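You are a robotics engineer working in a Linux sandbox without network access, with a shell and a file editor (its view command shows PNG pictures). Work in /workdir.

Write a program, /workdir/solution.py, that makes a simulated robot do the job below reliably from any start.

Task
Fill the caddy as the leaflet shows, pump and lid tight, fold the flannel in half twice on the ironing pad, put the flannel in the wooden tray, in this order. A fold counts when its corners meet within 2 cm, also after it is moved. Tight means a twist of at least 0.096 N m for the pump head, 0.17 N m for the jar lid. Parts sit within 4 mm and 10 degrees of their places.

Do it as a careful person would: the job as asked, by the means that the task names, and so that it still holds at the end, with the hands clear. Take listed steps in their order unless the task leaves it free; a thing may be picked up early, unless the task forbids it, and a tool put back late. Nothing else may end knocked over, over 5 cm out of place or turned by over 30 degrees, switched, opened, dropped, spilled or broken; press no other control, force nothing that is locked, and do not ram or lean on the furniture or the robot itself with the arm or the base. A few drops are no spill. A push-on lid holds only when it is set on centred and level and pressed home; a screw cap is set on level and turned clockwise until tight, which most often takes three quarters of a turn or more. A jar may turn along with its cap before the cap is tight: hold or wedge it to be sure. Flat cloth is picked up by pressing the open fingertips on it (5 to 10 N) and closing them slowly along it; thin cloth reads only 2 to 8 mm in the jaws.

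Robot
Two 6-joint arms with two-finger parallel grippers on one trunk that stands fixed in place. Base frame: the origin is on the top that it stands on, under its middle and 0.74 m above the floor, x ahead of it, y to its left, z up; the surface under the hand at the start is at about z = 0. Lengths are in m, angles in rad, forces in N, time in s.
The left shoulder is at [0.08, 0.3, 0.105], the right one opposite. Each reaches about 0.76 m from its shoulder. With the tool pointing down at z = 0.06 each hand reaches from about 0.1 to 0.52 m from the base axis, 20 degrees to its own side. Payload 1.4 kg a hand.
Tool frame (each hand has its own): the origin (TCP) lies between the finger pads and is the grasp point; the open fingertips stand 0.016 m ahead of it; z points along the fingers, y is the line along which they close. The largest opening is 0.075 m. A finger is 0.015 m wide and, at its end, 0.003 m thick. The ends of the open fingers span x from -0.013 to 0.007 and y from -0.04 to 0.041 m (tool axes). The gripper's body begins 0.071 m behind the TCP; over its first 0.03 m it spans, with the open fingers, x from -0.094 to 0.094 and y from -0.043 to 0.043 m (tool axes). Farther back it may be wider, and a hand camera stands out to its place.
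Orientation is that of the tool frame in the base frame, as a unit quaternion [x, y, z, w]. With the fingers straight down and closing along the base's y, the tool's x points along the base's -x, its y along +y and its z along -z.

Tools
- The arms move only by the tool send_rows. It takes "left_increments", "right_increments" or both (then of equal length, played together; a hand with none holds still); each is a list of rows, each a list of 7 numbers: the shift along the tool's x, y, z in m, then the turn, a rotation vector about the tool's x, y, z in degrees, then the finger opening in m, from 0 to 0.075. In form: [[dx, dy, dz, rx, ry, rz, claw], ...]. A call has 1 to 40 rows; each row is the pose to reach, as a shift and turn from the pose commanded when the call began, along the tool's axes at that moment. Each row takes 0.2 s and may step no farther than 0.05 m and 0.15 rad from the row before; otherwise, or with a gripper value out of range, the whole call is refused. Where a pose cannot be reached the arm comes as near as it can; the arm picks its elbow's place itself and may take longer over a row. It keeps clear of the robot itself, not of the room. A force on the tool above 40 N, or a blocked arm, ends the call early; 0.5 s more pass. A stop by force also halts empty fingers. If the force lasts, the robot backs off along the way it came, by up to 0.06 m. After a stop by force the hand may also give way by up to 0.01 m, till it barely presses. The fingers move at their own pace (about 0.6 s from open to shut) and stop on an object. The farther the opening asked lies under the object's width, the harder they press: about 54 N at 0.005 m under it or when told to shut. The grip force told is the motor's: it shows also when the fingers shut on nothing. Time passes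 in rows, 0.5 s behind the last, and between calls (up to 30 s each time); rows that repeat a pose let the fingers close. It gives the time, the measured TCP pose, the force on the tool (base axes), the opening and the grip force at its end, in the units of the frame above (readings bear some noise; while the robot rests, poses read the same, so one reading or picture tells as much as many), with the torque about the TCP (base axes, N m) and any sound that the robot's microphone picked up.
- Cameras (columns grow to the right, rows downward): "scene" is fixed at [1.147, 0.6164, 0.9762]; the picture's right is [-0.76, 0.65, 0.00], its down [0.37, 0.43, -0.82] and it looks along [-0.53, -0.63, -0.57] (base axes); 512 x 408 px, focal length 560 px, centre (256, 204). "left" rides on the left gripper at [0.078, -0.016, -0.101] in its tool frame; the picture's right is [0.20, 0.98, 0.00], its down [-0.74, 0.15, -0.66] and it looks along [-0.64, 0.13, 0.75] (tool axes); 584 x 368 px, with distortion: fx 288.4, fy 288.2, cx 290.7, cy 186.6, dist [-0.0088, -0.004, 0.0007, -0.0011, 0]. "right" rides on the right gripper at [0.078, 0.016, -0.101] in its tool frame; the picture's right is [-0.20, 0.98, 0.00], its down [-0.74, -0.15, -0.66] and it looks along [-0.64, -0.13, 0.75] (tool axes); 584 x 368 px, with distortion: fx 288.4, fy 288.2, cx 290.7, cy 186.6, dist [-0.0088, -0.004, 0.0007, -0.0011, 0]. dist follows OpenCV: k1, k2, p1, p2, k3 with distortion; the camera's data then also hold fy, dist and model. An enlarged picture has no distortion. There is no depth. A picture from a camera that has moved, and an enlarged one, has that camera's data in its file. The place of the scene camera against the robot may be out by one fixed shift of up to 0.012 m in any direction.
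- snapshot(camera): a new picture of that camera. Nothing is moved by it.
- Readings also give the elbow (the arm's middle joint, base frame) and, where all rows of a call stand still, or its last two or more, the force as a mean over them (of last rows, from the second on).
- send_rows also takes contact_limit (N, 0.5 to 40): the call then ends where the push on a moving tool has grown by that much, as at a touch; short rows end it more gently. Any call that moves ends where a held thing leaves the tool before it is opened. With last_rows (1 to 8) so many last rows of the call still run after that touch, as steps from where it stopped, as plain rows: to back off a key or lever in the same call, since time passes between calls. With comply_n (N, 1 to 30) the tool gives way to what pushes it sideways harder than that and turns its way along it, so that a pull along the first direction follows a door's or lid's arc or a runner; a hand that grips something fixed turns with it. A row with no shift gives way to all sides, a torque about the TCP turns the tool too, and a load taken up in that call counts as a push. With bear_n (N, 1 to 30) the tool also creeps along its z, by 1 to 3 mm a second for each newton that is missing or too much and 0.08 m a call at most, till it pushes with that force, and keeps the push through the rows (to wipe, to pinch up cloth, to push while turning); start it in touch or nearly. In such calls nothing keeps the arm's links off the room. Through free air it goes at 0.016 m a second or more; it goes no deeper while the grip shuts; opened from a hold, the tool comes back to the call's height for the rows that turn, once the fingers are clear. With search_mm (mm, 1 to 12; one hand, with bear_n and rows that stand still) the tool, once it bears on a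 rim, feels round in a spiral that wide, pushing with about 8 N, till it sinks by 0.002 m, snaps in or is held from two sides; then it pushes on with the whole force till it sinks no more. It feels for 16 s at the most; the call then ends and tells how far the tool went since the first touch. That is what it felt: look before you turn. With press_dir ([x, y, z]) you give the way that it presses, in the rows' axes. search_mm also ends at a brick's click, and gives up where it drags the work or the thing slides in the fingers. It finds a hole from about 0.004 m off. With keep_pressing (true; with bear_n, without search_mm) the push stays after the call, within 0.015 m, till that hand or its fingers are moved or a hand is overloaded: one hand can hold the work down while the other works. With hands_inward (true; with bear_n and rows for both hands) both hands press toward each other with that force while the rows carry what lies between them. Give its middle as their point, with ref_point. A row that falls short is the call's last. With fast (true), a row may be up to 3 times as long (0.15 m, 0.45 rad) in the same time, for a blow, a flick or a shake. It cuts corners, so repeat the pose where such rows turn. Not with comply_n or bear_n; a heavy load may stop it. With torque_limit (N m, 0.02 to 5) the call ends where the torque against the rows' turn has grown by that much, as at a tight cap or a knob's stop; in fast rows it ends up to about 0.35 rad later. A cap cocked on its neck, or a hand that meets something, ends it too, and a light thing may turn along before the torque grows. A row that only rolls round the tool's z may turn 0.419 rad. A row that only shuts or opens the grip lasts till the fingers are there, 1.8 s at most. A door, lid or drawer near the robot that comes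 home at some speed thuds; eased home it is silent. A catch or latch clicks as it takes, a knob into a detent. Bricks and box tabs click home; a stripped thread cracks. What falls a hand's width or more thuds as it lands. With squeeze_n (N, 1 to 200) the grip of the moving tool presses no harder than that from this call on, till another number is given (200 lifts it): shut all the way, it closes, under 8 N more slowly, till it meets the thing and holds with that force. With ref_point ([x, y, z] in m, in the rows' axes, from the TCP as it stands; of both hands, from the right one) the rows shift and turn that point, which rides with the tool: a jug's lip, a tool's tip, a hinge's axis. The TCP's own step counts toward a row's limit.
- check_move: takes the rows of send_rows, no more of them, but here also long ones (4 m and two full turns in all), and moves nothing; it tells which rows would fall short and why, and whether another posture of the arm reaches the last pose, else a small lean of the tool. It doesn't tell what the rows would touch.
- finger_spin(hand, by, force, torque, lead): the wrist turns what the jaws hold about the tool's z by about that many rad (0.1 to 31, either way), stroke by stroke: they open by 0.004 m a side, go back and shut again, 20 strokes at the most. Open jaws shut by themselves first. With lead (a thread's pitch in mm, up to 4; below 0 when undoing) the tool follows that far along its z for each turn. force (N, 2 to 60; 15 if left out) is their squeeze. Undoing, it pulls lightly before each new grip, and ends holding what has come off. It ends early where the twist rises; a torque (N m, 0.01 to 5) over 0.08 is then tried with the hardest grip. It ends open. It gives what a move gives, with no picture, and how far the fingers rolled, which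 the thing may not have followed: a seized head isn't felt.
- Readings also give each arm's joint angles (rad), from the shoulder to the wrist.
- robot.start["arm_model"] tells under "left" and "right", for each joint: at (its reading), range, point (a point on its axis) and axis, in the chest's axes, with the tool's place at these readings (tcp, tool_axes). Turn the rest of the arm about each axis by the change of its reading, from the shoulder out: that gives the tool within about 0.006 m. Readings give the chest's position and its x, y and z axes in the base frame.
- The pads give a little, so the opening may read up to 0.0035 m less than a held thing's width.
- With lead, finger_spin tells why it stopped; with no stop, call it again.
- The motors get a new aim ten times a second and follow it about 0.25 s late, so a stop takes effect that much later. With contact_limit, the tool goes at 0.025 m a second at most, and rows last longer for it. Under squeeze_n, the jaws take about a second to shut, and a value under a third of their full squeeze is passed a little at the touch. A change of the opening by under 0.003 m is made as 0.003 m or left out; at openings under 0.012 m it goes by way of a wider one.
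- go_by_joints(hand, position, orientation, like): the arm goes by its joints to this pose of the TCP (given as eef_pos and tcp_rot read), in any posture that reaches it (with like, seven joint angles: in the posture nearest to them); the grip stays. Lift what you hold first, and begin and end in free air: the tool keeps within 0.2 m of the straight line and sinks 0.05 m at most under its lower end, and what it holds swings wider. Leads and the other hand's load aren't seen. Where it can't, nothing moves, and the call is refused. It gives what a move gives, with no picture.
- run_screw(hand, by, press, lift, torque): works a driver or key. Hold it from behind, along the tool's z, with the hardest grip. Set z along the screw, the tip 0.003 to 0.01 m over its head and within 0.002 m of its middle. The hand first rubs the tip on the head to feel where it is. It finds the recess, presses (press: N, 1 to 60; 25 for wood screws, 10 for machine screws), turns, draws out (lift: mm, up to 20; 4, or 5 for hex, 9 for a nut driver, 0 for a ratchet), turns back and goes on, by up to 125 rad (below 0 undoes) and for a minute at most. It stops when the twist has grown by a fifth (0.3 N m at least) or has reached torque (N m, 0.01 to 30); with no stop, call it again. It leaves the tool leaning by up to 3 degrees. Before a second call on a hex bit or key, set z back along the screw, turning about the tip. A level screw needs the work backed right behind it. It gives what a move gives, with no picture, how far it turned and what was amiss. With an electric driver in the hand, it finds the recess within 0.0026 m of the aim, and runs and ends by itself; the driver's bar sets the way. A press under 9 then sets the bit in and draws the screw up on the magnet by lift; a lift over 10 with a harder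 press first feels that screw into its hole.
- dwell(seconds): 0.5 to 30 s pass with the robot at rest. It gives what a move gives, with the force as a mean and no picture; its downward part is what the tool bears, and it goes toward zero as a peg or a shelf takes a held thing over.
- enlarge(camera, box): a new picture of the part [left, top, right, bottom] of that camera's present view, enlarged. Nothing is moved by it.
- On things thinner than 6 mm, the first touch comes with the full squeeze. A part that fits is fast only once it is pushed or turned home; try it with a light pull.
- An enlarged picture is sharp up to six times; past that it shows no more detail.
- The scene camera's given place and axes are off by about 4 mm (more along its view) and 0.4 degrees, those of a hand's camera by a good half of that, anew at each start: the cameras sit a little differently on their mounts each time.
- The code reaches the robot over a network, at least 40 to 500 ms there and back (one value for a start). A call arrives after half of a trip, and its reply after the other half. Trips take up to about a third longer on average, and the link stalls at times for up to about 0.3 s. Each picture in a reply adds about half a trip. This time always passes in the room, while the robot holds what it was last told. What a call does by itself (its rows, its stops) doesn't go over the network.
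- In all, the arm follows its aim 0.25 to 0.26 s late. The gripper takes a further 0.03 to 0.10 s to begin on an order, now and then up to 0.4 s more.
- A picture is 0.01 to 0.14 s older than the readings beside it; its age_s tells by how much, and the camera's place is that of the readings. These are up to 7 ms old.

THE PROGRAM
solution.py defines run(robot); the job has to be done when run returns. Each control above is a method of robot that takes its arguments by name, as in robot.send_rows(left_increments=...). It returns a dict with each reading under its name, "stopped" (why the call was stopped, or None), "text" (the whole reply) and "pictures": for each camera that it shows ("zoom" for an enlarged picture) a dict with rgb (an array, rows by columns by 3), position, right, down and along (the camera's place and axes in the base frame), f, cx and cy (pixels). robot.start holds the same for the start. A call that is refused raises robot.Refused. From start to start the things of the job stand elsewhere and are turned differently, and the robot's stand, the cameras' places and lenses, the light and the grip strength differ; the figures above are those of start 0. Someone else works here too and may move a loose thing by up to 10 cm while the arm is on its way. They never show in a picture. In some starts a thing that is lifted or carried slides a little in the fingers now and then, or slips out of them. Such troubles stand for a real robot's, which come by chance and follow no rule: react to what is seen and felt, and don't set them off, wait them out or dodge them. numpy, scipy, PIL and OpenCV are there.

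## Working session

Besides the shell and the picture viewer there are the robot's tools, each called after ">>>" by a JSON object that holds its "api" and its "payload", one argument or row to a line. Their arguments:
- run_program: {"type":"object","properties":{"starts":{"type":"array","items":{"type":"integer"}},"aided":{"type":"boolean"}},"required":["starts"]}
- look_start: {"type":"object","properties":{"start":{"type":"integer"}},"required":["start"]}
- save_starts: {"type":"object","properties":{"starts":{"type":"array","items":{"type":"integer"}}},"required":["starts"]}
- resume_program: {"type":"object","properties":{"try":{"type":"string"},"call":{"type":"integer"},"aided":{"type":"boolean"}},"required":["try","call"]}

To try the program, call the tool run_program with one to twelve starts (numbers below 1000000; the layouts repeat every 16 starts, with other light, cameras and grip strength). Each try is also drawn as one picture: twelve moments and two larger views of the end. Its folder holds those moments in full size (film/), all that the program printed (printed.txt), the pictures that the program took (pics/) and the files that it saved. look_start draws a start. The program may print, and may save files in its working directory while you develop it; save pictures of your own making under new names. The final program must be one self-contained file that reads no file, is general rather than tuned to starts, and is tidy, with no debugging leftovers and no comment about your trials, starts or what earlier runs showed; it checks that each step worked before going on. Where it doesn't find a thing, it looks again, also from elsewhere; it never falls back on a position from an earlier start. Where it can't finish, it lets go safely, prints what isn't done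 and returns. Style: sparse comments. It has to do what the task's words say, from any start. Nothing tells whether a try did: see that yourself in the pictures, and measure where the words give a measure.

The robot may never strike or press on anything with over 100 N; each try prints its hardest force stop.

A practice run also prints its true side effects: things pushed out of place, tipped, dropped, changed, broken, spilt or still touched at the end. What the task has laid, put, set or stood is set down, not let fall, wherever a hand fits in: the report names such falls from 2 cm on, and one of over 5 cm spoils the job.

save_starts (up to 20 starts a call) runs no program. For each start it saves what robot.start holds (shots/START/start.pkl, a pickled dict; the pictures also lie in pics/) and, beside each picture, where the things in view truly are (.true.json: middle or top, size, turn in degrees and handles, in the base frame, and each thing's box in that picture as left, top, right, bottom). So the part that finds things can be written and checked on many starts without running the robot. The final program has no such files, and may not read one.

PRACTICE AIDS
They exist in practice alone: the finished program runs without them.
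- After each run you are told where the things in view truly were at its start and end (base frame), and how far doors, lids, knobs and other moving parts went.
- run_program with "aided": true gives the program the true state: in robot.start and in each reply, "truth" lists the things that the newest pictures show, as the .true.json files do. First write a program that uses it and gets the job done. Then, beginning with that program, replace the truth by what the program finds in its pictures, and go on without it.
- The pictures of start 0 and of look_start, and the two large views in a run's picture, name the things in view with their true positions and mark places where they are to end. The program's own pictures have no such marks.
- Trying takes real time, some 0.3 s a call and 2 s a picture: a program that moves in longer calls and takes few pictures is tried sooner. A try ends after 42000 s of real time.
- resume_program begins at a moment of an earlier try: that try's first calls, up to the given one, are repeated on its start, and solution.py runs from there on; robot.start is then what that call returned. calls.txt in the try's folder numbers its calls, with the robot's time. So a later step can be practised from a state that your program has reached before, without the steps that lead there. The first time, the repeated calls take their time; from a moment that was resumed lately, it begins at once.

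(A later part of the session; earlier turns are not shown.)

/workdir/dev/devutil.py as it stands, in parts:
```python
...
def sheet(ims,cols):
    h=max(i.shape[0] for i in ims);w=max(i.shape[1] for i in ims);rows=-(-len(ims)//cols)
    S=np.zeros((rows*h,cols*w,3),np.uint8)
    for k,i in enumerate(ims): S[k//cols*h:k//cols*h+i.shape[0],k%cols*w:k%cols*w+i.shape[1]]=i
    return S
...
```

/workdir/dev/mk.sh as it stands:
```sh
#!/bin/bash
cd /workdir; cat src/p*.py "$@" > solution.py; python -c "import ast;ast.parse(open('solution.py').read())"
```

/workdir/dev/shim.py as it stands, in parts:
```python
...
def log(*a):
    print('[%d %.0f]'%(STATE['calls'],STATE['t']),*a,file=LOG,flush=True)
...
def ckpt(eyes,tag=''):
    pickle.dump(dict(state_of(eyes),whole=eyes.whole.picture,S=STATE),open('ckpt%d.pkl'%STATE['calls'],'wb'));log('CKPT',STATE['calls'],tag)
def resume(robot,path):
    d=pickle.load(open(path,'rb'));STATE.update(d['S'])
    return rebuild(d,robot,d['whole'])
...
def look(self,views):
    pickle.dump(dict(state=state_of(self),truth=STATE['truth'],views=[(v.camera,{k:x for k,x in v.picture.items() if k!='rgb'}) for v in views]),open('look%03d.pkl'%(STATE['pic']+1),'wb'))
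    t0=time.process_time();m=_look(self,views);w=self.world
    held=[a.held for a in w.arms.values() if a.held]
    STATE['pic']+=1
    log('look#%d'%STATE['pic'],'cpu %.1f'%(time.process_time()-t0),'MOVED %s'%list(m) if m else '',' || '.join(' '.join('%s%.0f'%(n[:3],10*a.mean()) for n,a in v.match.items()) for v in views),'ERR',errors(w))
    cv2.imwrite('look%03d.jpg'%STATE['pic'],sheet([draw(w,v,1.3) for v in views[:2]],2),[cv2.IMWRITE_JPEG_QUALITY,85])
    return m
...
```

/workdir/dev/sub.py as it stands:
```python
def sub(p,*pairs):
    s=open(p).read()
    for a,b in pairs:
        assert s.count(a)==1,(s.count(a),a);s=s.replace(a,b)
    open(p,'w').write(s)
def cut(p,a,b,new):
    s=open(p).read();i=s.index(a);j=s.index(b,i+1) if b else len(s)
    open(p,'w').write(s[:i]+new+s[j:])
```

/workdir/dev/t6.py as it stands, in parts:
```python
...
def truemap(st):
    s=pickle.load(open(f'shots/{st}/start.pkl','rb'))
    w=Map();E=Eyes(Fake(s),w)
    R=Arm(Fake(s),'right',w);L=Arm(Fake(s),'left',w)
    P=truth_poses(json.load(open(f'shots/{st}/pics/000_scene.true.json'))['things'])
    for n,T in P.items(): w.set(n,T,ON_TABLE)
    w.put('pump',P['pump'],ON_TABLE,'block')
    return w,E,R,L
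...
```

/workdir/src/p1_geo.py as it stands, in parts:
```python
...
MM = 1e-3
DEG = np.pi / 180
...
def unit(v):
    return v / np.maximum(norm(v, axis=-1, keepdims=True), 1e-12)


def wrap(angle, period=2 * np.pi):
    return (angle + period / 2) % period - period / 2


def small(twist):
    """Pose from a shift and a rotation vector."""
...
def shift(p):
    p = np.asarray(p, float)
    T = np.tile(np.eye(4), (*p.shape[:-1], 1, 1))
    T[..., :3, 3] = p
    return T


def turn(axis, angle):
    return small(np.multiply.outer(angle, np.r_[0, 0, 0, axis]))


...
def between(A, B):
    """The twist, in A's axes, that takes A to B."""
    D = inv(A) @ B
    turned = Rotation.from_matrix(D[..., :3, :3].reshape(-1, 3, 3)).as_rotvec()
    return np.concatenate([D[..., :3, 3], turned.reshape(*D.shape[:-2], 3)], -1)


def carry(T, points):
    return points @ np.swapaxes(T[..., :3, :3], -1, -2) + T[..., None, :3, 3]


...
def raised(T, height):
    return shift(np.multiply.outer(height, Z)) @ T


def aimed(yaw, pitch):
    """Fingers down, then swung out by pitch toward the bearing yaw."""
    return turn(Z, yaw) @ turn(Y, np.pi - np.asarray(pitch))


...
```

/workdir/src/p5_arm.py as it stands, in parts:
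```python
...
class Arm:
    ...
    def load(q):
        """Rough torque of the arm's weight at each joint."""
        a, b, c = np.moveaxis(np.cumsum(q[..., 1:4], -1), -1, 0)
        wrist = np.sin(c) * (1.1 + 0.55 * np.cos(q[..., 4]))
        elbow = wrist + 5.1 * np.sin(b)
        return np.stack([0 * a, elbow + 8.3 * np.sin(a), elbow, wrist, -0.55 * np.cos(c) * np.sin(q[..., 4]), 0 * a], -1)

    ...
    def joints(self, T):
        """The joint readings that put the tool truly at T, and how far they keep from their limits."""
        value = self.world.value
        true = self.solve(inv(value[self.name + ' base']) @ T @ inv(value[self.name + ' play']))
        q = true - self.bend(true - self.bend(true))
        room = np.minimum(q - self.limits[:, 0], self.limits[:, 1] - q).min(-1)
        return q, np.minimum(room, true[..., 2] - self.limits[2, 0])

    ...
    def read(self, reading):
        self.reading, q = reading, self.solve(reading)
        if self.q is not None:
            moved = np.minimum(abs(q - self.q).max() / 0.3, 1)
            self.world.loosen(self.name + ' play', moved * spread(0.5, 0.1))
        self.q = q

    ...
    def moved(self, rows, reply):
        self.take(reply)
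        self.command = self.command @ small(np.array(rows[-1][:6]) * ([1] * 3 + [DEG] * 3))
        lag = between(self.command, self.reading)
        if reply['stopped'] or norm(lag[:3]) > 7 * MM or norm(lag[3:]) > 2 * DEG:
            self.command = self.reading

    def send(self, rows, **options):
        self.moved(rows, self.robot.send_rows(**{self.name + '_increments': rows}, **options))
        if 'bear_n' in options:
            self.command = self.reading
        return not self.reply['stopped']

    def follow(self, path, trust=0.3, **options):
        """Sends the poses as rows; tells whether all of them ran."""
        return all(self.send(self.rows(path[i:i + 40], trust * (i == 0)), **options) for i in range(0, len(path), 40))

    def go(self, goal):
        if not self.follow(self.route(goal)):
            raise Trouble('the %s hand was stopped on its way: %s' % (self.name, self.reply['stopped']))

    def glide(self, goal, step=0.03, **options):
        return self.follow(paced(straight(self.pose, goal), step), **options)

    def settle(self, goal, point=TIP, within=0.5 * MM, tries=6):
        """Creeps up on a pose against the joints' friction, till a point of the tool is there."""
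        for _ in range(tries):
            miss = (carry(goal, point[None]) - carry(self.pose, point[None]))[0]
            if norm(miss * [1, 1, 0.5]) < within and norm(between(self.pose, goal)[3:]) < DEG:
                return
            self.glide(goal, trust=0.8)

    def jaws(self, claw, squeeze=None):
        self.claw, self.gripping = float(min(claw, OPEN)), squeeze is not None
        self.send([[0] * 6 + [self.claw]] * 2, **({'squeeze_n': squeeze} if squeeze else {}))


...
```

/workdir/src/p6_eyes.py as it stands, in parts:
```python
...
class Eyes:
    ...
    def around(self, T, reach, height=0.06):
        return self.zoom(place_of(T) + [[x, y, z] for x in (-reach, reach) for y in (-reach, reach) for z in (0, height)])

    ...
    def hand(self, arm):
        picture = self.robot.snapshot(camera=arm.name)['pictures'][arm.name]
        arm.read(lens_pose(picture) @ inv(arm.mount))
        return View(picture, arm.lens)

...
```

```bash
cd /workdir && cat dev/lib.py; cat > dev/t7.py <<'E'
exec(open('/workdir/dev/t6.py').read().split("if __name__")[0])
for st in range(16):
    th={t['name']:t for t in json.load(open(f'shots/{st}/pics/000_scene.true.json'))['things']}
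    f=th['flannel'];c=np.array(f['own_corners'])
    s=pickle.load(open(f'shots/{st}/start.pkl','rb'))
    print(st,'pad',th['ironing pad']['top'][:2],th['ironing pad']['yaw'],'fl',f['centre'][:2],'yaw %.0f'%np.degrees(wrap(np.arctan2(*(c[1]-c[0])[1::-1]),np.pi/2)),'sides',(norm(c-np.roll(c,1,0),axis=1)*1000).round(),'tray',th.get('wooden tray',{}).get('top'),th.get('wooden tray',{}).get('yaw'),'cam',np.round(s['pictures']['scene']['position'],2))
w,E,R,L=truemap(1)
print(np.degrees(R.limits).round())
for z in (0.025,0.06,0.1,0.14,0.17):
  for p in (-30,-15,0,15,30,45):
    r=np.arange(0.02,0.8,0.01);T=shift(np.c_[0.06+r,-0.3+0*r,z+0*r])@aimed(0,p*DEG)@shift(-0.016*Z)
    ok=R.joints(T)[1]>0.03
    print('z',z,'pitch',p,(r[ok].min().round(2),r[ok].max().round(2)) if ok.any() else None,end=' | ')
  print()
E
python dev/t7.py 2>&1 | sed 's/np.float64//g'
```

```text
import glob,pickle,json,time,sys,os
exec(''.join(open(f).read() for f in sorted(glob.glob('/workdir/src/p*.py'))))
exec(open('/workdir/dev/devutil.py').read())
0 pad [0.325, -0.25] 92.0 fl [0.324, -0.249] yaw 4 sides [283. 282. 283. 282.] tray [0.231, 0.061, 0.005] 82.0 cam [1.15 0.62 0.98]
1 pad [0.299, -0.301] 95.0 fl [0.297, -0.3] yaw 8 sides [283. 282. 284. 282.] tray [0.23, 0.028, 0.005] 89.0 cam [ 0.75 -0.87  0.91]
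2 pad [0.321, -0.264] 91.0 fl [0.319, -0.263] yaw 3 sides [283. 281. 284. 281.] tray [0.23, 0.053, 0.005] 79.0 cam [ 0.75 -1.39  0.94]
3 pad [0.294, -0.263] 90.0 fl [0.293, -0.262] yaw 2 sides [284. 281. 284. 281.] tray [0.255, 0.064, 0.005] 81.0 cam [ 0.95 -1.06  0.6 ]
4 pad [0.311, -0.255] 88.0 fl [0.31, -0.254] yaw 0 sides [284. 281. 283. 282.] tray [0.363, 0.072, 0.005] 78.0 cam [ 1.32 -1.23  0.54]
5 pad [0.31, -0.247] 91.0 fl [0.309, -0.246] yaw 4 sides [284. 281. 284. 282.] tray [0.295, 0.084, 0.005] 77.0 cam [ 0.77 -1.4   0.86]
6 pad [0.307, -0.261] 90.0 fl [0.305, -0.259] yaw 2 sides [284. 281. 284. 281.] tray [0.304, 0.09, 0.005] 118.0 cam [ 0.96 -0.84  0.89]
7 pad [0.295, -0.262] 91.0 fl [0.294, -0.261] yaw 3 sides [284. 282. 283. 281.] tray [0.348, 0.072, 0.005] 123.0 cam [ 0.93 -0.84  0.89]
8 pad [0.332, -0.26] 90.0 fl [0.331, -0.259] yaw 2 sides [284. 281. 284. 282.] tray [0.367, 0.056, 0.005] 73.0 cam [1.2  0.62 1.  ]
9 pad [0.313, -0.305] 94.0 fl [0.312, -0.304] yaw 7 sides [284. 281. 284. 281.] tray [0.19, 0.039, 0.005] 94.0 cam [ 0.72 -0.85  0.94]
10 pad [0.323, -0.288] 90.0 fl [0.322, -0.287] yaw 2 sides [284. 281. 284. 282.] tray [0.339, 0.036, 0.005] 94.0 cam [0.75 0.28 1.03]
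11 pad [0.332, -0.241] 88.0 fl [0.331, -0.239] yaw 1 sides [284. 282. 284. 281.] tray [0.266, 0.085, 0.005] 79.0 cam [ 0.74 -0.8   1.01]
12 pad [0.31, -0.306] 91.0 fl [0.309, -0.305] yaw 4 sides [283. 282. 283. 282.] tray [0.226, 0.045, 0.005] 119.0 cam [ 0.93 -1.03  0.7 ]
13 pad [0.328, -0.247] 89.0 fl [0.327, -0.246] yaw 1 sides [283. 281. 283. 281.] tray [0.328, 0.091, 0.005] 60.0 cam [ 1.18 -1.18  0.93]
14 pad [0.331, -0.243] 92.0 fl [0.329, -0.242] yaw 4 sides [285. 281. 285. 282.] tray [0.28, 0.1, 0.005] 70.0 cam [1.41 0.65 0.65]
15 pad [0.3, -0.312] 92.0 fl [0.299, -0.311] yaw 4 sides [284. 281. 283. 282.] tray [0.211, 0.019, 0.005] 111.0 cam [ 0.85 -0.9   0.94]
[[-148.  173.]
 [ -88.  118.]
 [   7.  161.]
 [ -74.  102.]
 [ -88.   88.]
 [-118.  118.]]
z 0.025 pitch -30 ((0.02), (0.25)) | z 0.025 pitch -15 ((0.02), (0.35)) | z 0.025 pitch 0 ((0.02), (0.45)) | z 0.025 pitch 15 ((0.02), (0.52)) | z 0.025 pitch 30 ((0.05), (0.59)) | z 0.025 pitch 45 ((0.13), (0.66)) | 
z 0.06 pitch -30 ((0.02), (0.19)) | z 0.06 pitch -15 ((0.02), (0.31)) | z 0.06 pitch 0 ((0.02), (0.42)) | z 0.06 pitch 15 ((0.03), (0.51)) | z 0.06 pitch 30 ((0.05), (0.58)) | z 0.06 pitch 45 ((0.11), (0.65)) | 
z 0.1 pitch -30 None | z 0.1 pitch -15 ((0.09), (0.23)) | z 0.1 pitch 0 ((0.06), (0.38)) | z 0.1 pitch 15 ((0.05), (0.49)) | z 0.1 pitch 30 ((0.05), (0.56)) | z 0.1 pitch 45 ((0.1), (0.63)) | 
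z 0.14 pitch -30 None | z 0.14 pitch -15 None | z 0.14 pitch 0 ((0.13), (0.31)) | z 0.14 pitch 15 ((0.09), (0.45)) | z 0.14 pitch 30 ((0.07), (0.54)) | z 0.14 pitch 45 ((0.1), (0.62)) | 
z 0.17 pitch -30 None | z 0.17 pitch -15 None | z 0.17 pitch 0 None | z 0.17 pitch 15 ((0.12), (0.42)) | z 0.17 pitch 30 ((0.08), (0.52)) | z 0.17 pitch 45 ((0.1), (0.6)) | 
```

```bash
cd /workdir && cat > dev/xc.py <<'E'
END=np.array([-1,0,16])*MM
SHOTS=[]
def ctool(p,yaw,lean=0,pitch=0): return shift(p)@turn(Z,yaw)@turn(X,lean)@aimed(0,pitch)@shift(-END)
def corners(): return np.array(STATE['truth']['flannel']['own_corners'])
def shot(eyes,tag,c=None,r=.17,h=.1):
    v=eyes.around(eyes.world['pad'] if c is None else shift(c),r,h);im=v.rgb[:,:,::-1].copy();cv2.putText(im,tag,(3,14),0,0.5,(0,0,255),1);SHOTS.append(im)
    cv2.imwrite('shots.jpg',sheet(SHOTS,3));f=STATE['truth']['flannel']
    print(tag,(corners()*1000).round().astype(int).tolist(),'top',f['top_z']);log(tag,f)
def pinch(eyes,arm,p,yaw,w,force=7,pitch=0,n=8,sq=40):
    arm.claw=w;arm.gripping=False
    arm.go(ctool(p+.035*Z,yaw,0,pitch));arm.glide(ctool(p+.008*Z,yaw,0,pitch),6*MM);arm.settle(ctool(p+.008*Z,yaw,0,pitch),END,MM,2)
    pd=lambda:(-arm.command[2,:3]).tolist()
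    arm.send([[0]*6+[w]]*6,bear_n=force,press_dir=pd(),squeeze_n=sq)
    log('tip',carry(arm.pose,END[None]))
    arm.claw=0;arm.gripping=True
    arm.send([[0]*6+[c] for c in np.r_[np.linspace(w,0,n+1)[1:],0,0]],bear_n=force,press_dir=pd())
    log('tip',carry(arm.pose,END[None]));print('w %.1f'%(arm.width*1000))
E
cat > dev/x3.py <<'E'
def experiment(robot):
    world,eyes,arm,left=resume(robot,'/workdir/runs/009_start1/ckpt7.pkl')
    shot(eyes,'start');c=corners()
    a=(c[1]+c[2])/2;b=(c[0]+c[3])/2;a[2]=b[2]=.026;d=unit(b-a);yaw=wrap(np.arctan2(d[1],d[0])-np.pi/2,np.pi)
    w=.05;p=a+d*(w/2+.01)
    pinch(eyes,arm,p,yaw,w);shot(eyes,'pinched')
    q=b-d*.012+.008*Z
    t=np.linspace(0,np.pi,21)[1:]
    path=[ctool(p+(q-p)*(1-np.cos(s))/2+.10*np.sin(s)*Z,yaw) for s in t]
    for k in range(4):
        arm.follow(path[5*k:5*k+5]);shot(eyes,'arc%d w%.1f'%(k,arm.width*1000))
    arm.jaws(.03);shot(eyes,'open')
    arm.glide(raised(arm.pose,.06));shot(eyes,'done')
E
dev/mk.sh dev/devutil.py dev/shim.py dev/xc.py dev/x3.py; head -12 runs/009_start1/calls.txt
```

```text
1 1.2 s enlarge
2 1.9 s enlarge
3 11.6 s send_rows
4 11.7 s enlarge
5 12.0 s snapshot
6 12.7 s snapshot
7 13.6 s enlarge
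8 19.2 s send_rows
9 19.4 s enlarge
10 19.7 s snapshot
11 22.4 s send_rows
12 22.6 s enlarge
```

>>> {"api": "resume_program", "payload": {
  "try": "009_start1",
  "call": 7,
  "aided": true
}}

```text
start 1: the program ran to its end; ended at 36 s after 19 calls; force stops 0; side effects: none; picture: runs/011_start1/film.png
truly, at the start (base frame, m): dispenser bottle middle [0.283, -0.778, 0.049], turned 113.0 degrees; hand cream jar middle [0.275, -0.604, 0.021], turned 82.0 degrees; tealight holder middle [0.37, -0.695, 0.017], turned 90.0 degrees; red tealight middle [0.434, -0.636, 0.008], turned 73.0 degrees; amber glass shade middle [0.367, -0.556, 0.028], turned 75.0 degrees; soap dish middle [0.455, -0.785, 0.008], turned 179.0 degrees; slatted soap rest middle [0.285, -0.522, 0.008], turned 90.0 degrees; honey soap middle [0.448, -0.557, 0.011], turned -158.0 degrees; pump head middle [0.301, -0.697, 0.051], turned 98.0 degrees; jar lid middle [0.382, -0.774, 0.007], turned 91.0 degrees; flannel middle [0.297, -0.3, 0.025], its own corners [[0.462, -0.425, 0.026], [0.424, -0.146, 0.027], [0.142, -0.18, 0.025], [0.181, -0.459, 0.025]], 100% lying open; ironing pad top [0.299, -0.301, 0.022], turned 95.0 degrees; wooden tray top [0.23, 0.028, 0.005], turned 89.0 degrees; bamboo caddy middle [0.18, -0.665, 0.009], turned 90.0 degrees; caddy leaflet middle [-0.06, -0.607, 0.133], turned 81.0 degrees; pump block middle [0.295, -0.698, 0.027], turned 98.0 degrees
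truly, at the end (base frame, m): dispenser bottle middle [0.283, -0.778, 0.049], turned 113.0 degrees; hand cream jar middle [0.275, -0.604, 0.021], turned 82.0 degrees; tealight holder middle [0.37, -0.695, 0.017], turned 90.0 degrees; red tealight middle [0.434, -0.636, 0.008], turned 73.0 degrees; amber glass shade middle [0.367, -0.556, 0.028], turned 75.0 degrees; soap dish middle [0.455, -0.785, 0.008], turned 179.0 degrees; slatted soap rest middle [0.285, -0.522, 0.008], turned 90.0 degrees; honey soap middle [0.448, -0.557, 0.011], turned -158.0 degrees; pump head middle [0.301, -0.697, 0.051], turned 98.0 degrees; jar lid middle [0.382, -0.774, 0.007], turned 91.0 degrees; flannel middle [0.297, -0.298, 0.025], its own corners [[0.459, -0.423, 0.025], [0.42, -0.145, 0.027], [0.144, -0.178, 0.025], [0.183, -0.457, 0.025]], 100% lying open; ironing pad top [0.299, -0.301, 0.022], turned 95.0 degrees; wooden tray top [0.23, 0.028, 0.005], turned 89.0 degrees; ironing pad middle [0.299, -0.301, 0.011], turned 95.0 degrees; pump block middle [0.295, -0.698, 0.027], turned 98.0 degrees; bamboo caddy middle [0.18, -0.665, 0.009], turned 90.0 degrees
start [[462, -425, 26], [424, -146, 27], [142, -180, 25], [181, -459, 25]] top 0.028
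w 29.9
pinched [[459, -423, 25], [421, -145, 26], [144, -179, 25], [183, -457, 25]] top 0.035
arc0 w0.0 [[459, -423, 25], [420, -145, 27], [144, -178, 25], [183, -457, 25]] top 0.033
arc1 w0.0 [[459, -423, 25], [420, -145, 27], [144, -178, 25], [183, -457, 25]] top 0.033
arc2 w0.0 [[459, -423, 25], [420, -145, 27], [144, -178, 25], [183, -457, 25]] top 0.033
arc3 w0.0 [[459, -423, 25], [420, -145, 27], [144, -178, 25], [183, -457, 25]] top 0.033
open [[459, -423, 25], [420, -145, 27], [144, -178, 25], [183, -457, 25]] top 0.033
done [[459, -423, 25], [420, -145, 27], [144, -178, 25], [183, -457, 25]] top 0.033
```

```bash
cd /workdir; tail -n +1 runs/011_start1/log.txt | cut -c1-420
```

```text
[8 12] start {'name': 'flannel', 'centre': [0.297, -0.3, 0.025], 'corners': [[0.462, -0.425, 0.026], [0.424, -0.146, 0.027], [0.142, -0.18, 0.025], [0.181, -0.459, 0.025]], 'top_z': 0.028, 'own_corners': [[0.462, -0.425, 0.026], [0.424, -0.146, 0.027], [0.142, -0.18, 0.025], [0.181, -0.459, 0.025]], 'lies_open': 1.0}
[9 17]    send_rows 12 {} r p[ 298.6 -189.1   82.7] F[-1.7 -1.  -0.3] M[ 0.01  0.02 -0.02] w50.1 g0  
[10 19]    send_rows 7 {} r p[ 299.3 -187.8   55.8] F[-0.1 -0.6  0.9] M[ 0.   -0.02 -0.01] w50.1 g0  
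[11 20]    send_rows 1 {} r p[ 298.3 -188.3   53.6] F[3.8 1.1 1. ] M[0.   0.06 0.  ] w50.1 g0  
[12 22]    send_rows 6 {'bear_n': 7, 'press_dir': [0.11, -0.03, 0.99], 'squeeze_n': 40} r p[ 298.2 -187.7   41.7] F[1.4 0.7 6.7] M[-0.1   0.08  0.01] w50.1 g0  
[12 22] tip [[ 0.2876 -0.1977  0.0218]]
[13 24]    send_rows 10 {'bear_n': 7, 'press_dir': [0.11, -0.03, 0.99]} r p[ 298.2 -188.7   43.8] F[-0.1 -0.3  1.8] M[-0.06  0.08  0.01] w29.9 g1 stopped in row 3 (right hand): the held thing left the tool; the commanded pose is now the measured one stopped in row 3 (right hand): the held thing left the tool; the commanded pose is now the measured one
[13 24] tip [[ 0.2877 -0.1986  0.0239]]
[14 24] pinched {'name': 'flannel', 'centre': [0.297, -0.298, 0.025], 'corners': [[0.459, -0.423, 0.025], [0.421, -0.145, 0.026], [0.144, -0.179, 0.025], [0.183, -0.457, 0.025]], 'top_z': 0.035, 'own_corners': [[0.459, -0.423, 0.025], [0.421, -0.145, 0.026], [0.144, -0.179, 0.025], [0.183, -0.457, 0.025]], 'lies_open': 1.0}
[15 26]    send_rows 5 {} r p[ 301.4 -225.4  112.1] F[-0.8  0.5 -2.8] M[ 0.02 -0.09 -0.04] w0.0 g35  
[16 26] arc0 w0.0 {'name': 'flannel', 'centre': [0.297, -0.298, 0.025], 'corners': [[0.459, -0.423, 0.025], [0.42, -0.145, 0.027], [0.144, -0.178, 0.025], [0.183, -0.457, 0.025]], 'top_z': 0.033, 'own_corners': [[0.459, -0.423, 0.025], [0.42, -0.145, 0.027], [0.144, -0.178, 0.025], [0.183, -0.457, 0.025]], 'lies_open': 1.0}
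[17 28]    send_rows 5 {} r p[ 313.6 -315.6  146.6] F[-2.   1.8 -1.5] M[-0.01 -0.05 -0.1 ] w0.0 g35  
[18 28] arc1 w0.0 {'name': 'flannel', 'centre': [0.297, -0.298, 0.025], 'corners': [[0.459, -0.423, 0.025], [0.42, -0.145, 0.027], [0.144, -0.178, 0.025], [0.183, -0.457, 0.025]], 'top_z': 0.033, 'own_corners': [[0.459, -0.423, 0.025], [0.42, -0.145, 0.027], [0.144, -0.178, 0.025], [0.183, -0.457, 0.025]], 'lies_open': 1.0}
[19 30]    send_rows 5 {} r p[ 321.9 -406.1  124.6] F[-1.3  0.2  2. ] M[ 0.02  0.05 -0.01] w0.0 g34  
[20 30] arc2 w0.0 {'name': 'flannel', 'centre': [0.297, -0.298, 0.025], 'corners': [[0.459, -0.423, 0.025], [0.42, -0.145, 0.027], [0.144, -0.178, 0.025], [0.183, -0.457, 0.025]], 'top_z': 0.033, 'own_corners': [[0.459, -0.423, 0.025], [0.42, -0.145, 0.027], [0.144, -0.178, 0.025], [0.183, -0.457, 0.025]], 'lies_open': 1.0}
[21 32]    send_rows 5 {} r p[ 326.8 -442.6   54.8] F[0.3 0.7 0.3] M[0.   0.05 0.  ] w0.0 g35  
[22 32] arc3 w0.0 {'name': 'flannel', 'centre': [0.297, -0.298, 0.025], 'corners': [[0.459, -0.423, 0.025], [0.42, -0.145, 0.027], [0.144, -0.178, 0.025], [0.183, -0.457, 0.025]], 'top_z': 0.033, 'own_corners': [[0.459, -0.423, 0.025], [0.42, -0.145, 0.027], [0.144, -0.178, 0.025], [0.183, -0.457, 0.025]], 'lies_open': 1.0}
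[23 33]    send_rows 2 {} r p[ 325.9 -442.4   53.1] F[-1.5  0.9 -1. ] M[ 0.02 -0.01 -0.03] w30.0 g0  
[24 33] open {'name': 'flannel', 'centre': [0.297, -0.298, 0.025], 'corners': [[0.459, -0.423, 0.025], [0.42, -0.145, 0.027], [0.144, -0.178, 0.025], [0.183, -0.457, 0.025]], 'top_z': 0.033, 'own_corners': [[0.459, -0.423, 0.025], [0.42, -0.145, 0.027], [0.144, -0.178, 0.025], [0.183, -0.457, 0.025]], 'lies_open': 1.0}
[25 35]    send_rows 5 {} r p[ 323.9 -441.4  109. ] F[ 0.2  0.3 -1. ] M[ 0.    0.03 -0.02] w30.0 g0  
[26 35] done {'name': 'flannel', 'centre': [0.297, -0.298, 0.025], 'corners': [[0.459, -0.423, 0.025], [0.42, -0.145, 0.027], [0.144, -0.178, 0.025], [0.183, -0.457, 0.025]], 'top_z': 0.033, 'own_corners': [[0.459, -0.423, 0.025], [0.42, -0.145, 0.027], [0.144, -0.178, 0.025], [0.183, -0.457, 0.025]], 'lies_open': 1.0}
```

View /workdir/runs/011_start1/shots.jpg

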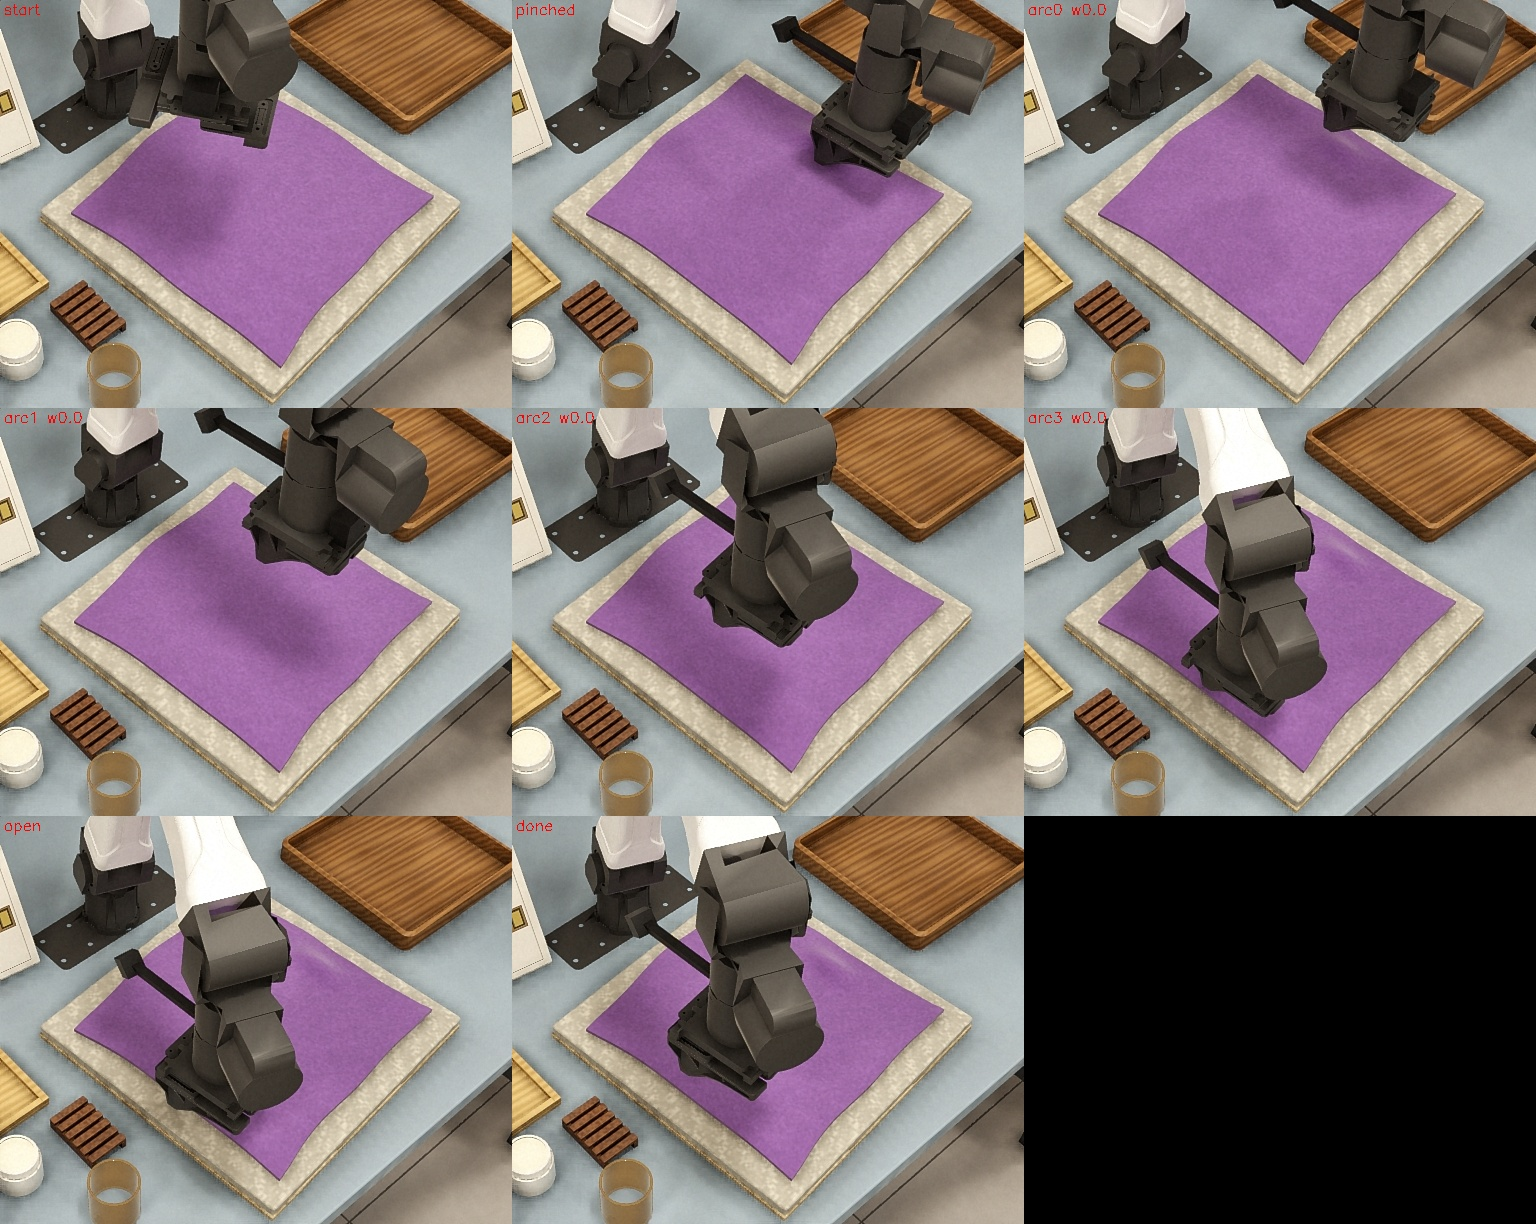

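```bash
cd /workdir && python - <<'E'
import sys;sys.path.insert(0,'dev')
from sub import *
sub('dev/xc.py',("    arm.send([[0]*6+[c] for c in np.r_[np.linspace(w,0,n+1)[1:],0,0]],bear_n=force,press_dir=pd())\n",
"    for _ in range(5):\n        if arm.send([[0]*6+[c] for c in np.r_[np.linspace(arm.width,0,n+1)[1:],0,0]],bear_n=force,press_dir=pd()): break\n"),
("cv2.imwrite('shots.jpg',sheet(SHOTS,3))","cv2.imwrite('shots.jpg',cv2.resize(sheet(SHOTS,4),None,fx=.7,fy=.7,interpolation=cv2.INTER_AREA))"),(";log(tag,f)",""))
sub('dev/x3.py',("pinch(eyes,arm,p,yaw,w)","pinch(eyes,arm,p,yaw,w,n=1)"))
E
dev/mk.sh dev/devutil.py dev/shim.py dev/xc.py dev/x3.py
```

```text
(no output)
```

>>> {"api": "resume_program", "payload": {
  "try": "009_start1",
  "call": 7,
  "aided": true
}}

```text
start 1: the program ran to its end; ended at 38 s after 20 calls; force stops 0; side effects: none; picture: runs/012_start1/film.png
truly, at the start (base frame, m): dispenser bottle middle [0.283, -0.778, 0.049], turned 113.0 degrees; hand cream jar middle [0.275, -0.604, 0.021], turned 82.0 degrees; tealight holder middle [0.37, -0.695, 0.017], turned 90.0 degrees; red tealight middle [0.434, -0.636, 0.008], turned 73.0 degrees; amber glass shade middle [0.367, -0.556, 0.028], turned 75.0 degrees; soap dish middle [0.455, -0.785, 0.008], turned 179.0 degrees; slatted soap rest middle [0.285, -0.522, 0.008], turned 90.0 degrees; honey soap middle [0.448, -0.557, 0.011], turned -158.0 degrees; pump head middle [0.301, -0.697, 0.051], turned 98.0 degrees; jar lid middle [0.382, -0.774, 0.007], turned 91.0 degrees; flannel middle [0.297, -0.3, 0.025], its own corners [[0.462, -0.425, 0.026], [0.424, -0.146, 0.027], [0.142, -0.18, 0.025], [0.181, -0.459, 0.025]], 100% lying open; ironing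 pad top [0.299, -0.301, 0.022], turned 95.0 degrees; wooden tray top [0.23, 0.028, 0.005], turned 89.0 degrees; bamboo caddy middle [0.18, -0.665, 0.009], turned 90.0 degrees; caddy leaflet middle [-0.06, -0.607, 0.133], turned 81.0 degrees; pump block middle [0.295, -0.698, 0.027], turned 98.0 degrees
truly, at the end (base frame, m): dispenser bottle middle [0.283, -0.778, 0.049], turned 113.0 degrees; hand cream jar middle [0.275, -0.604, 0.021], turned 82.0 degrees; tealight holder middle [0.37, -0.695, 0.017], turned 90.0 degrees; red tealight middle [0.434, -0.636, 0.008], turned 73.0 degrees; amber glass shade middle [0.367, -0.556, 0.028], turned 75.0 degrees; soap dish middle [0.455, -0.785, 0.008], turned 179.0 degrees; slatted soap rest middle [0.285, -0.522, 0.008], turned 90.0 degrees; honey soap middle [0.448, -0.557, 0.011], turned -158.0 degrees; pump head middle [0.301, -0.697, 0.051], turned 98.0 degrees; jar lid middle [0.382, -0.774, 0.007], turned 91.0 degrees; flannel middle [0.315, -0.38, 0.034], its own corners [[0.455, -0.414, 0.025], [0.343, -0.349, 0.04], [0.31, -0.309, 0.048], [0.187, -0.452, 0.025]], 41% lying open; ironing pad top [0.299, -0.301, 0.022], turned 95.0 degrees; wooden tray top [0.23, 0.028, 0.005], turned 89.0 degrees; ironing pad middle [0.299, -0.301, 0.011], turned 95.0 degrees; pump block middle [0.295, -0.698, 0.027], turned 98.0 degrees; bamboo caddy middle [0.18, -0.665, 0.009], turned 90.0 degrees
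start [[462, -425, 26], [424, -146, 27], [142, -180, 25], [181, -459, 25]] top 0.028
w 3.8
pinched [[455, -414, 25], [413, -139, 26], [146, -175, 25], [188, -452, 25]] top 0.04
arc0 w3.6 [[455, -414, 25], [349, -168, 25], [187, -178, 25], [188, -452, 25]] top 0.1
arc1 w3.6 [[455, -414, 25], [315, -266, 70], [301, -268, 25], [187, -451, 25]] top 0.149
arc2 w3.6 [[455, -414, 25], [340, -336, 46], [310, -297, 26], [187, -452, 25]] top 0.122
arc3 w3.6 [[455, -414, 25], [342, -350, 40], [310, -310, 48], [187, -452, 25]] top 0.066
open [[455, -414, 25], [344, -349, 41], [310, -310, 49], [187, -452, 25]] top 0.066
done [[455, -414, 25], [343, -349, 40], [310, -309, 48], [187, -452, 25]] top 0.071
```

```bash
cd /workdir; d=$(ls -d runs/* | tail -1); cp $d/shots.jpg dev/s.jpg; grep -E "bear|tip" $d/log.txt | cut -c1-260
```

```text
[13 23]    send_rows 6 {'bear_n': 7, 'press_dir': [0.11, -0.03, 0.99], 'squeeze_n': 40} r p[ 298.1 -187.6   41.9] F[ 1.5 -0.4  4.5] M[-0.05  0.04  0.04] w50.1 g0  
[13 23] tip [[ 0.2876 -0.1978  0.022 ]]
[14 26]    send_rows 3 {'bear_n': 7, 'press_dir': [0.11, -0.03, 0.99]} r p[ 296.5 -182.6   41.6] F[-0.1  0.4  8.5] M[0.02 0.11 0.  ] w3.8 g53  
[14 26] tip [[ 0.2858 -0.1924  0.0215]]
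```

View /workdir/dev/s.jpg

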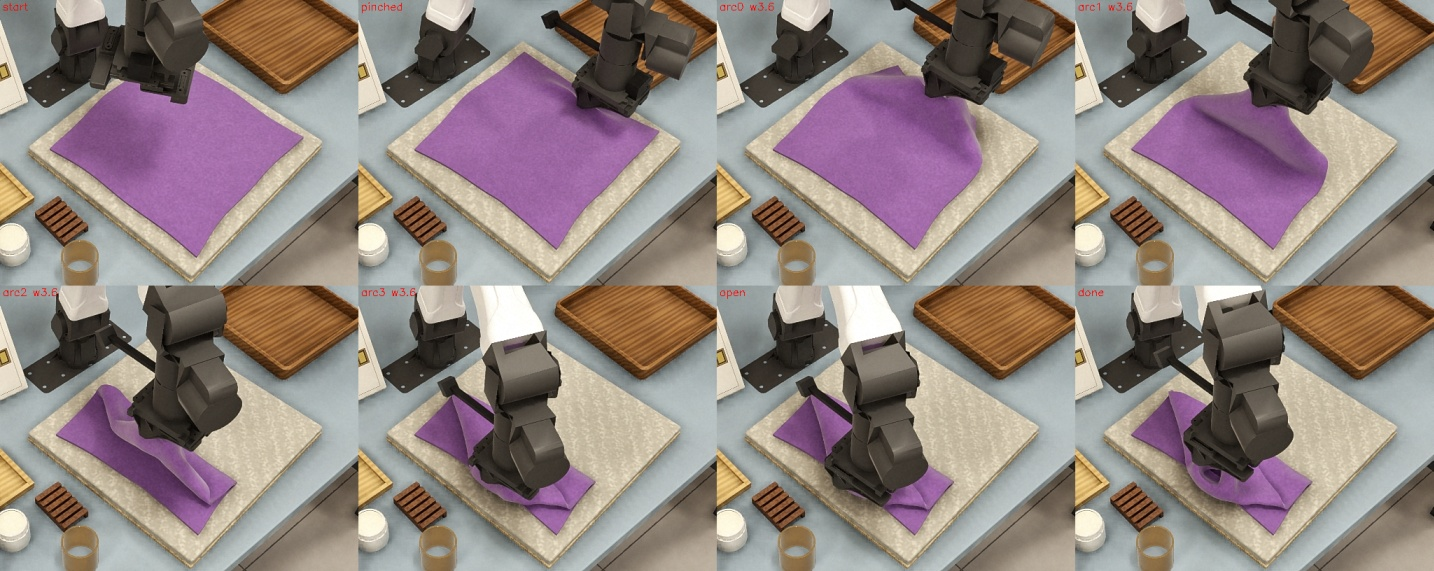

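```bash
cd /workdir && cat > dev/xc.py <<'E'
END=np.array([-1,0,16])*MM
SHOTS=[]
def ctool(p,yaw,lean=0,pitch=0): return shift(p)@turn(Z,yaw*DEG)@turn(X,lean*DEG)@aimed(0,pitch*DEG)@shift(-END)
def corners(): return np.array(STATE['truth']['flannel']['own_corners'])
def keep(rgb,tag):
    im=cv2.resize(rgb[:,:,::-1],(358,286),interpolation=cv2.INTER_AREA);cv2.putText(im,tag,(3,14),0,0.5,(0,0,255),1);SHOTS.append(im)
    cv2.imwrite('shots.jpg',sheet(SHOTS,4))
def shot(eyes,tag,c=None,r=.17,h=.1):
    keep(eyes.around(eyes.world['pad'] if c is None else shift(c),r,h).rgb,tag);f=STATE['truth']['flannel']
    print(tag,str((corners()*1000).round().astype(int).tolist()).replace(' ',''),'top',f['top_z'],f['lies_open'])
def hshot(eyes,arm,tag):
    keep(eyes.hand(arm).rgb[:,60:520],tag)
def play(arms,paths,trust=.3,**o):
    rows=[a.rows(p,trust) for a,p in zip(arms,paths)]
    r=arms[0].robot.send_rows(**{a.name+'_increments':x for a,x in zip(arms,rows)},**o)
    for a,x in zip(arms,rows): a.moved(x,r)
    return not r['stopped']
def tip(arm): return carry(arm.pose,END[None])[0]
def pinch(eyes,arm,T,w,force=7,sq=40,go=True):
    arm.claw=w;arm.gripping=False
    if go: arm.go(raised(T,.04))
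    eyes.look([eyes.hand(arm),eyes.around(eyes.world['pad'],.19)])
    arm.glide(raised(T,.008),6*MM);arm.settle(raised(T,.008),END,MM,2)
    pd=lambda:(-arm.command[2,:3]).tolist()
    arm.send([[0]*6+[w]]*6,bear_n=force,press_dir=pd(),squeeze_n=sq)
    a=tip(arm);hshot(eyes,arm,'pressed')
    arm.claw=0;arm.gripping=True
    for _ in range(5):
        if arm.send([[0]*7]*3,bear_n=force,press_dir=pd()): break
    print(arm.name,'tip',((a-carry(T,END[None])[0])*1000).round(1),((tip(arm)-a)*1000).round(1),'w %.1f'%(arm.width*1000));hshot(eyes,arm,'shut')
def arc(A,B,h,n=20):
    a,b=carry(A,END[None])[0],carry(B,END[None])[0];t=np.linspace(0,1,n+1)[1:];s=t*.6+.4*(1-np.cos(np.pi*t))/2
    T=A@small(np.outer(s,between(A,B)))
    p=a+np.outer(s,b-a)+np.outer(h*(.5*np.sin(np.pi*s)+.5*(1-abs(2*s-1))),Z)
    return shift(p-carry(T,END[None])[:,0])@T
E
cat > dev/x3.py <<'E'
def experiment(robot):
    world,eyes,R,L=resume(robot,'/workdir/runs/009_start1/ckpt7.pkl')
    shot(eyes,'start');c=corners();c[:,2]=.026
    u=unit(c[0]-c[3]);v=unit(c[1]-c[0]);y0=np.arctan2(u[1],u[0])/DEG
    w=.04
    A=[ctool(c[0]-.015*u+.015*v,y0-90),ctool(c[1]-.017*u-.017*v,y0-65,0,38)]
    B=[ctool(c[3]+.010*u+.015*v+.01*Z,y0-90),ctool(c[2]+.010*u-.015*v+.01*Z,y0-90,0,25)]
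    for a,s,e in zip((R,L),A,B): log(a.name,a.joints(arc(s,e,.11))[1].round(2))
    pinch(eyes,R,A[0],w);pinch(eyes,L,A[1],w);shot(eyes,'pinched')
    paths=[arc(a.pose,e,.11) for a,e in zip((R,L),B)]
    for k in range(2):
        play((R,L),[p[10*k:10*k+10] for p in paths]);shot(eyes,'arc%d w%.1f %.1f'%(k,R.width*1000,L.width*1000))
    print('tips',tip(R),tip(L))
    for a in (R,L): a.claw=.03;a.gripping=False
    play((R,L),[[a.pose]*4 for a in (R,L)]);shot(eyes,'open')
    play((R,L),[[shift(k*(.015*Z-.004*u))@a.pose for k in range(1,6)] for a in (R,L)]);shot(eyes,'done');hshot(eyes,R,'r');hshot(eyes,L,'l');ckpt(eyes)
E
dev/mk.sh dev/devutil.py dev/shim.py dev/xc.py dev/x3.py
cat > dev/last.sh <<'E'
#!/bin/bash
cd /workdir; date; d=$(ls -d runs/* | tail -1); cp $d/shots.jpg dev/s.jpg; grep -E "${1:-stopped|Trace|Error|CKPT}" $d/log.txt | cut -c1-${2:-260}
E
chmod +x dev/last.sh
```

```text
(no output)
```

>>> {"api": "resume_program", "payload": {
  "try": "009_start1",
  "call": 7,
  "aided": true
}}

```text
start 1: the program ran to its end; ended at 52 s after 31 calls; force stops 0; side effects: none; picture: runs/013_start1/film.png
truly, at the start (base frame, m): dispenser bottle middle [0.283, -0.778, 0.049], turned 113.0 degrees; hand cream jar middle [0.275, -0.604, 0.021], turned 82.0 degrees; tealight holder middle [0.37, -0.695, 0.017], turned 90.0 degrees; red tealight middle [0.434, -0.636, 0.008], turned 73.0 degrees; amber glass shade middle [0.367, -0.556, 0.028], turned 75.0 degrees; soap dish middle [0.455, -0.785, 0.008], turned 179.0 degrees; slatted soap rest middle [0.285, -0.522, 0.008], turned 90.0 degrees; honey soap middle [0.448, -0.557, 0.011], turned -158.0 degrees; pump head middle [0.301, -0.697, 0.051], turned 98.0 degrees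; jar lid middle [0.382, -0.774, 0.007], turned 91.0 degrees; flannel middle [0.297, -0.3, 0.025], its own corners [[0.462, -0.425, 0.026], [0.424, -0.146, 0.027], [0.142, -0.18, 0.025], [0.181, -0.459, 0.025]], 100% lying open; ironing pad top [0.299, -0.301, 0.022], turned 95.0 degrees; wooden tray top [0.23, 0.028, 0.005], turned 89.0 degrees; bamboo caddy middle [0.18, -0.665, 0.009], turned 90.0 degrees; caddy leaflet middle [-0.06, -0.607, 0.133], turned 81.0 degrees; pump block middle [0.295, -0.698, 0.027], turned 98.0 degrees
truly, at the end (base frame, m): dispenser bottle middle [0.283, -0.778, 0.049], turned 113.0 degrees; hand cream jar middle [0.275, -0.604, 0.021], turned 82.0 degrees; tealight holder middle [0.37, -0.695, 0.017], turned 90.0 degrees; red tealight middle [0.434, -0.636, 0.008], turned 73.0 degrees; amber glass shade middle [0.367, -0.556, 0.028], turned 75.0 degrees; soap dish middle [0.455, -0.785, 0.008], turned 179.0 degrees; slatted soap rest middle [0.285, -0.522, 0.008], turned 90.0 degrees; honey soap middle [0.448, -0.557, 0.011], turned -158.0 degrees; pump head middle [0.301, -0.697, 0.051], turned 98.0 degrees; jar lid middle [0.382, -0.774, 0.007], turned 91.0 degrees; flannel middle [0.26, -0.313, 0.029], its own corners [[0.252, -0.445, 0.031], [0.18, -0.242, 0.035], [0.156, -0.179, 0.025], [0.192, -0.458, 0.025]], 62% lying open; ironing pad top [0.299, -0.301, 0.022], turned 95.0 degrees; wooden tray top [0.23, 0.028, 0.005], turned 89.0 degrees; ironing pad middle [0.299, -0.301, 0.011], turned 95.0 degrees; wooden tray middle [0.23, 0.028, 0.015], turned 89.0 degrees; pump block middle [0.295, -0.698, 0.027], turned 98.0 degrees
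start [[462,-425,26],[424,-146,27],[142,-180,25],[181,-459,25]] top 0.028 1.0
right tip [ 0.2 -0.6 -2.8] [ 2.   1.5 -1. ] w 2.0
left tip [ 1.4 -2.2  4.5] [ 0.7 -5.6 -0.7] w 2.9
pinched [[458,-422,23],[423,-165,26],[156,-179,25],[192,-457,25]] top 0.037 0.99
arc0 w2.0 2.7 [[324,-437,115],[299,-175,114],[156,-179,25],[192,-458,25]] top 0.136 0.61
arc1 w2.0 0.0 [[281,-442,105],[180,-242,35],[156,-179,25],[192,-458,25]] top 0.126 0.59
tips [ 0.274  -0.4321  0.1158] [ 0.2398 -0.1859  0.1143]
open [[252,-445,31],[180,-242,35],[156,-179,25],[192,-458,25]] top 0.05 0.62
done [[252,-445,31],[180,-242,35],[156,-179,25],[192,-458,25]] top 0.05 0.62
```

```bash
cd /workdir && dev/last.sh "stopped|Trace|Error|CKPT|look|\] (left|right) "
```

```text
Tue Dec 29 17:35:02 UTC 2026
[8 12] right [0.46 0.44 0.41 0.38 0.34 0.3  0.26 0.23 0.19 0.17 0.2  0.24 0.28 0.32 0.37 0.41 0.46 0.5  0.54 0.58]
[8 12] left [0.78 0.77 0.75 0.72 0.69 0.65 0.6  0.55 0.5  0.45 0.49 0.52 0.55 0.58 0.62 0.65 0.68 0.71 0.74 0.76]
[11 17] look#3 cpu 0.3  cad9 res9 tea6 jar6 soa4 pad5 lea10 || cad10 res10 jar7 soa10 blo10 sha9 pad8 tra8 lea10 ERR bottle[-6  0  0] jar[-5  1  0] holder[-5  0 -1] tealight[-8  2  0] shade[-6  1  0] dish[-5  0  0] rest[-6  1  0] soap[-5  1  0] lid[-6  0  0] c
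[20 30] look#4 cpu 1.9  bot9 dis7 res5 tea3 jar4 soa4 blo8 sha6 pum7 pad6 || cad10 res10 jar7 soa10 sha9 pad9 tra7 lea10 ERR bottle[-6  0  0] jar[-6  1  0] holder[-6  1 -1] tealight[-8  2  0] shade[-6  1 -1] dish[-6  0  0] rest[-6  1  0] soap[-6  1  0] lid[-6 
[31 47]    send_rows 10 {} l p[ 234.7 -175.1  132.6] F[0.2 1.1 0.4] M[0.02 0.01 0.01] w0.0 g40 r p[ 272.3 -446.1  134.9] F[-0.7  0.8 -1.2] M[0.   0.01 0.02] w2.0 g52 stopped in row 3 (left hand): the held thing left the tool; the commanded pose is now the meas
[38 51] CKPT 38 
```

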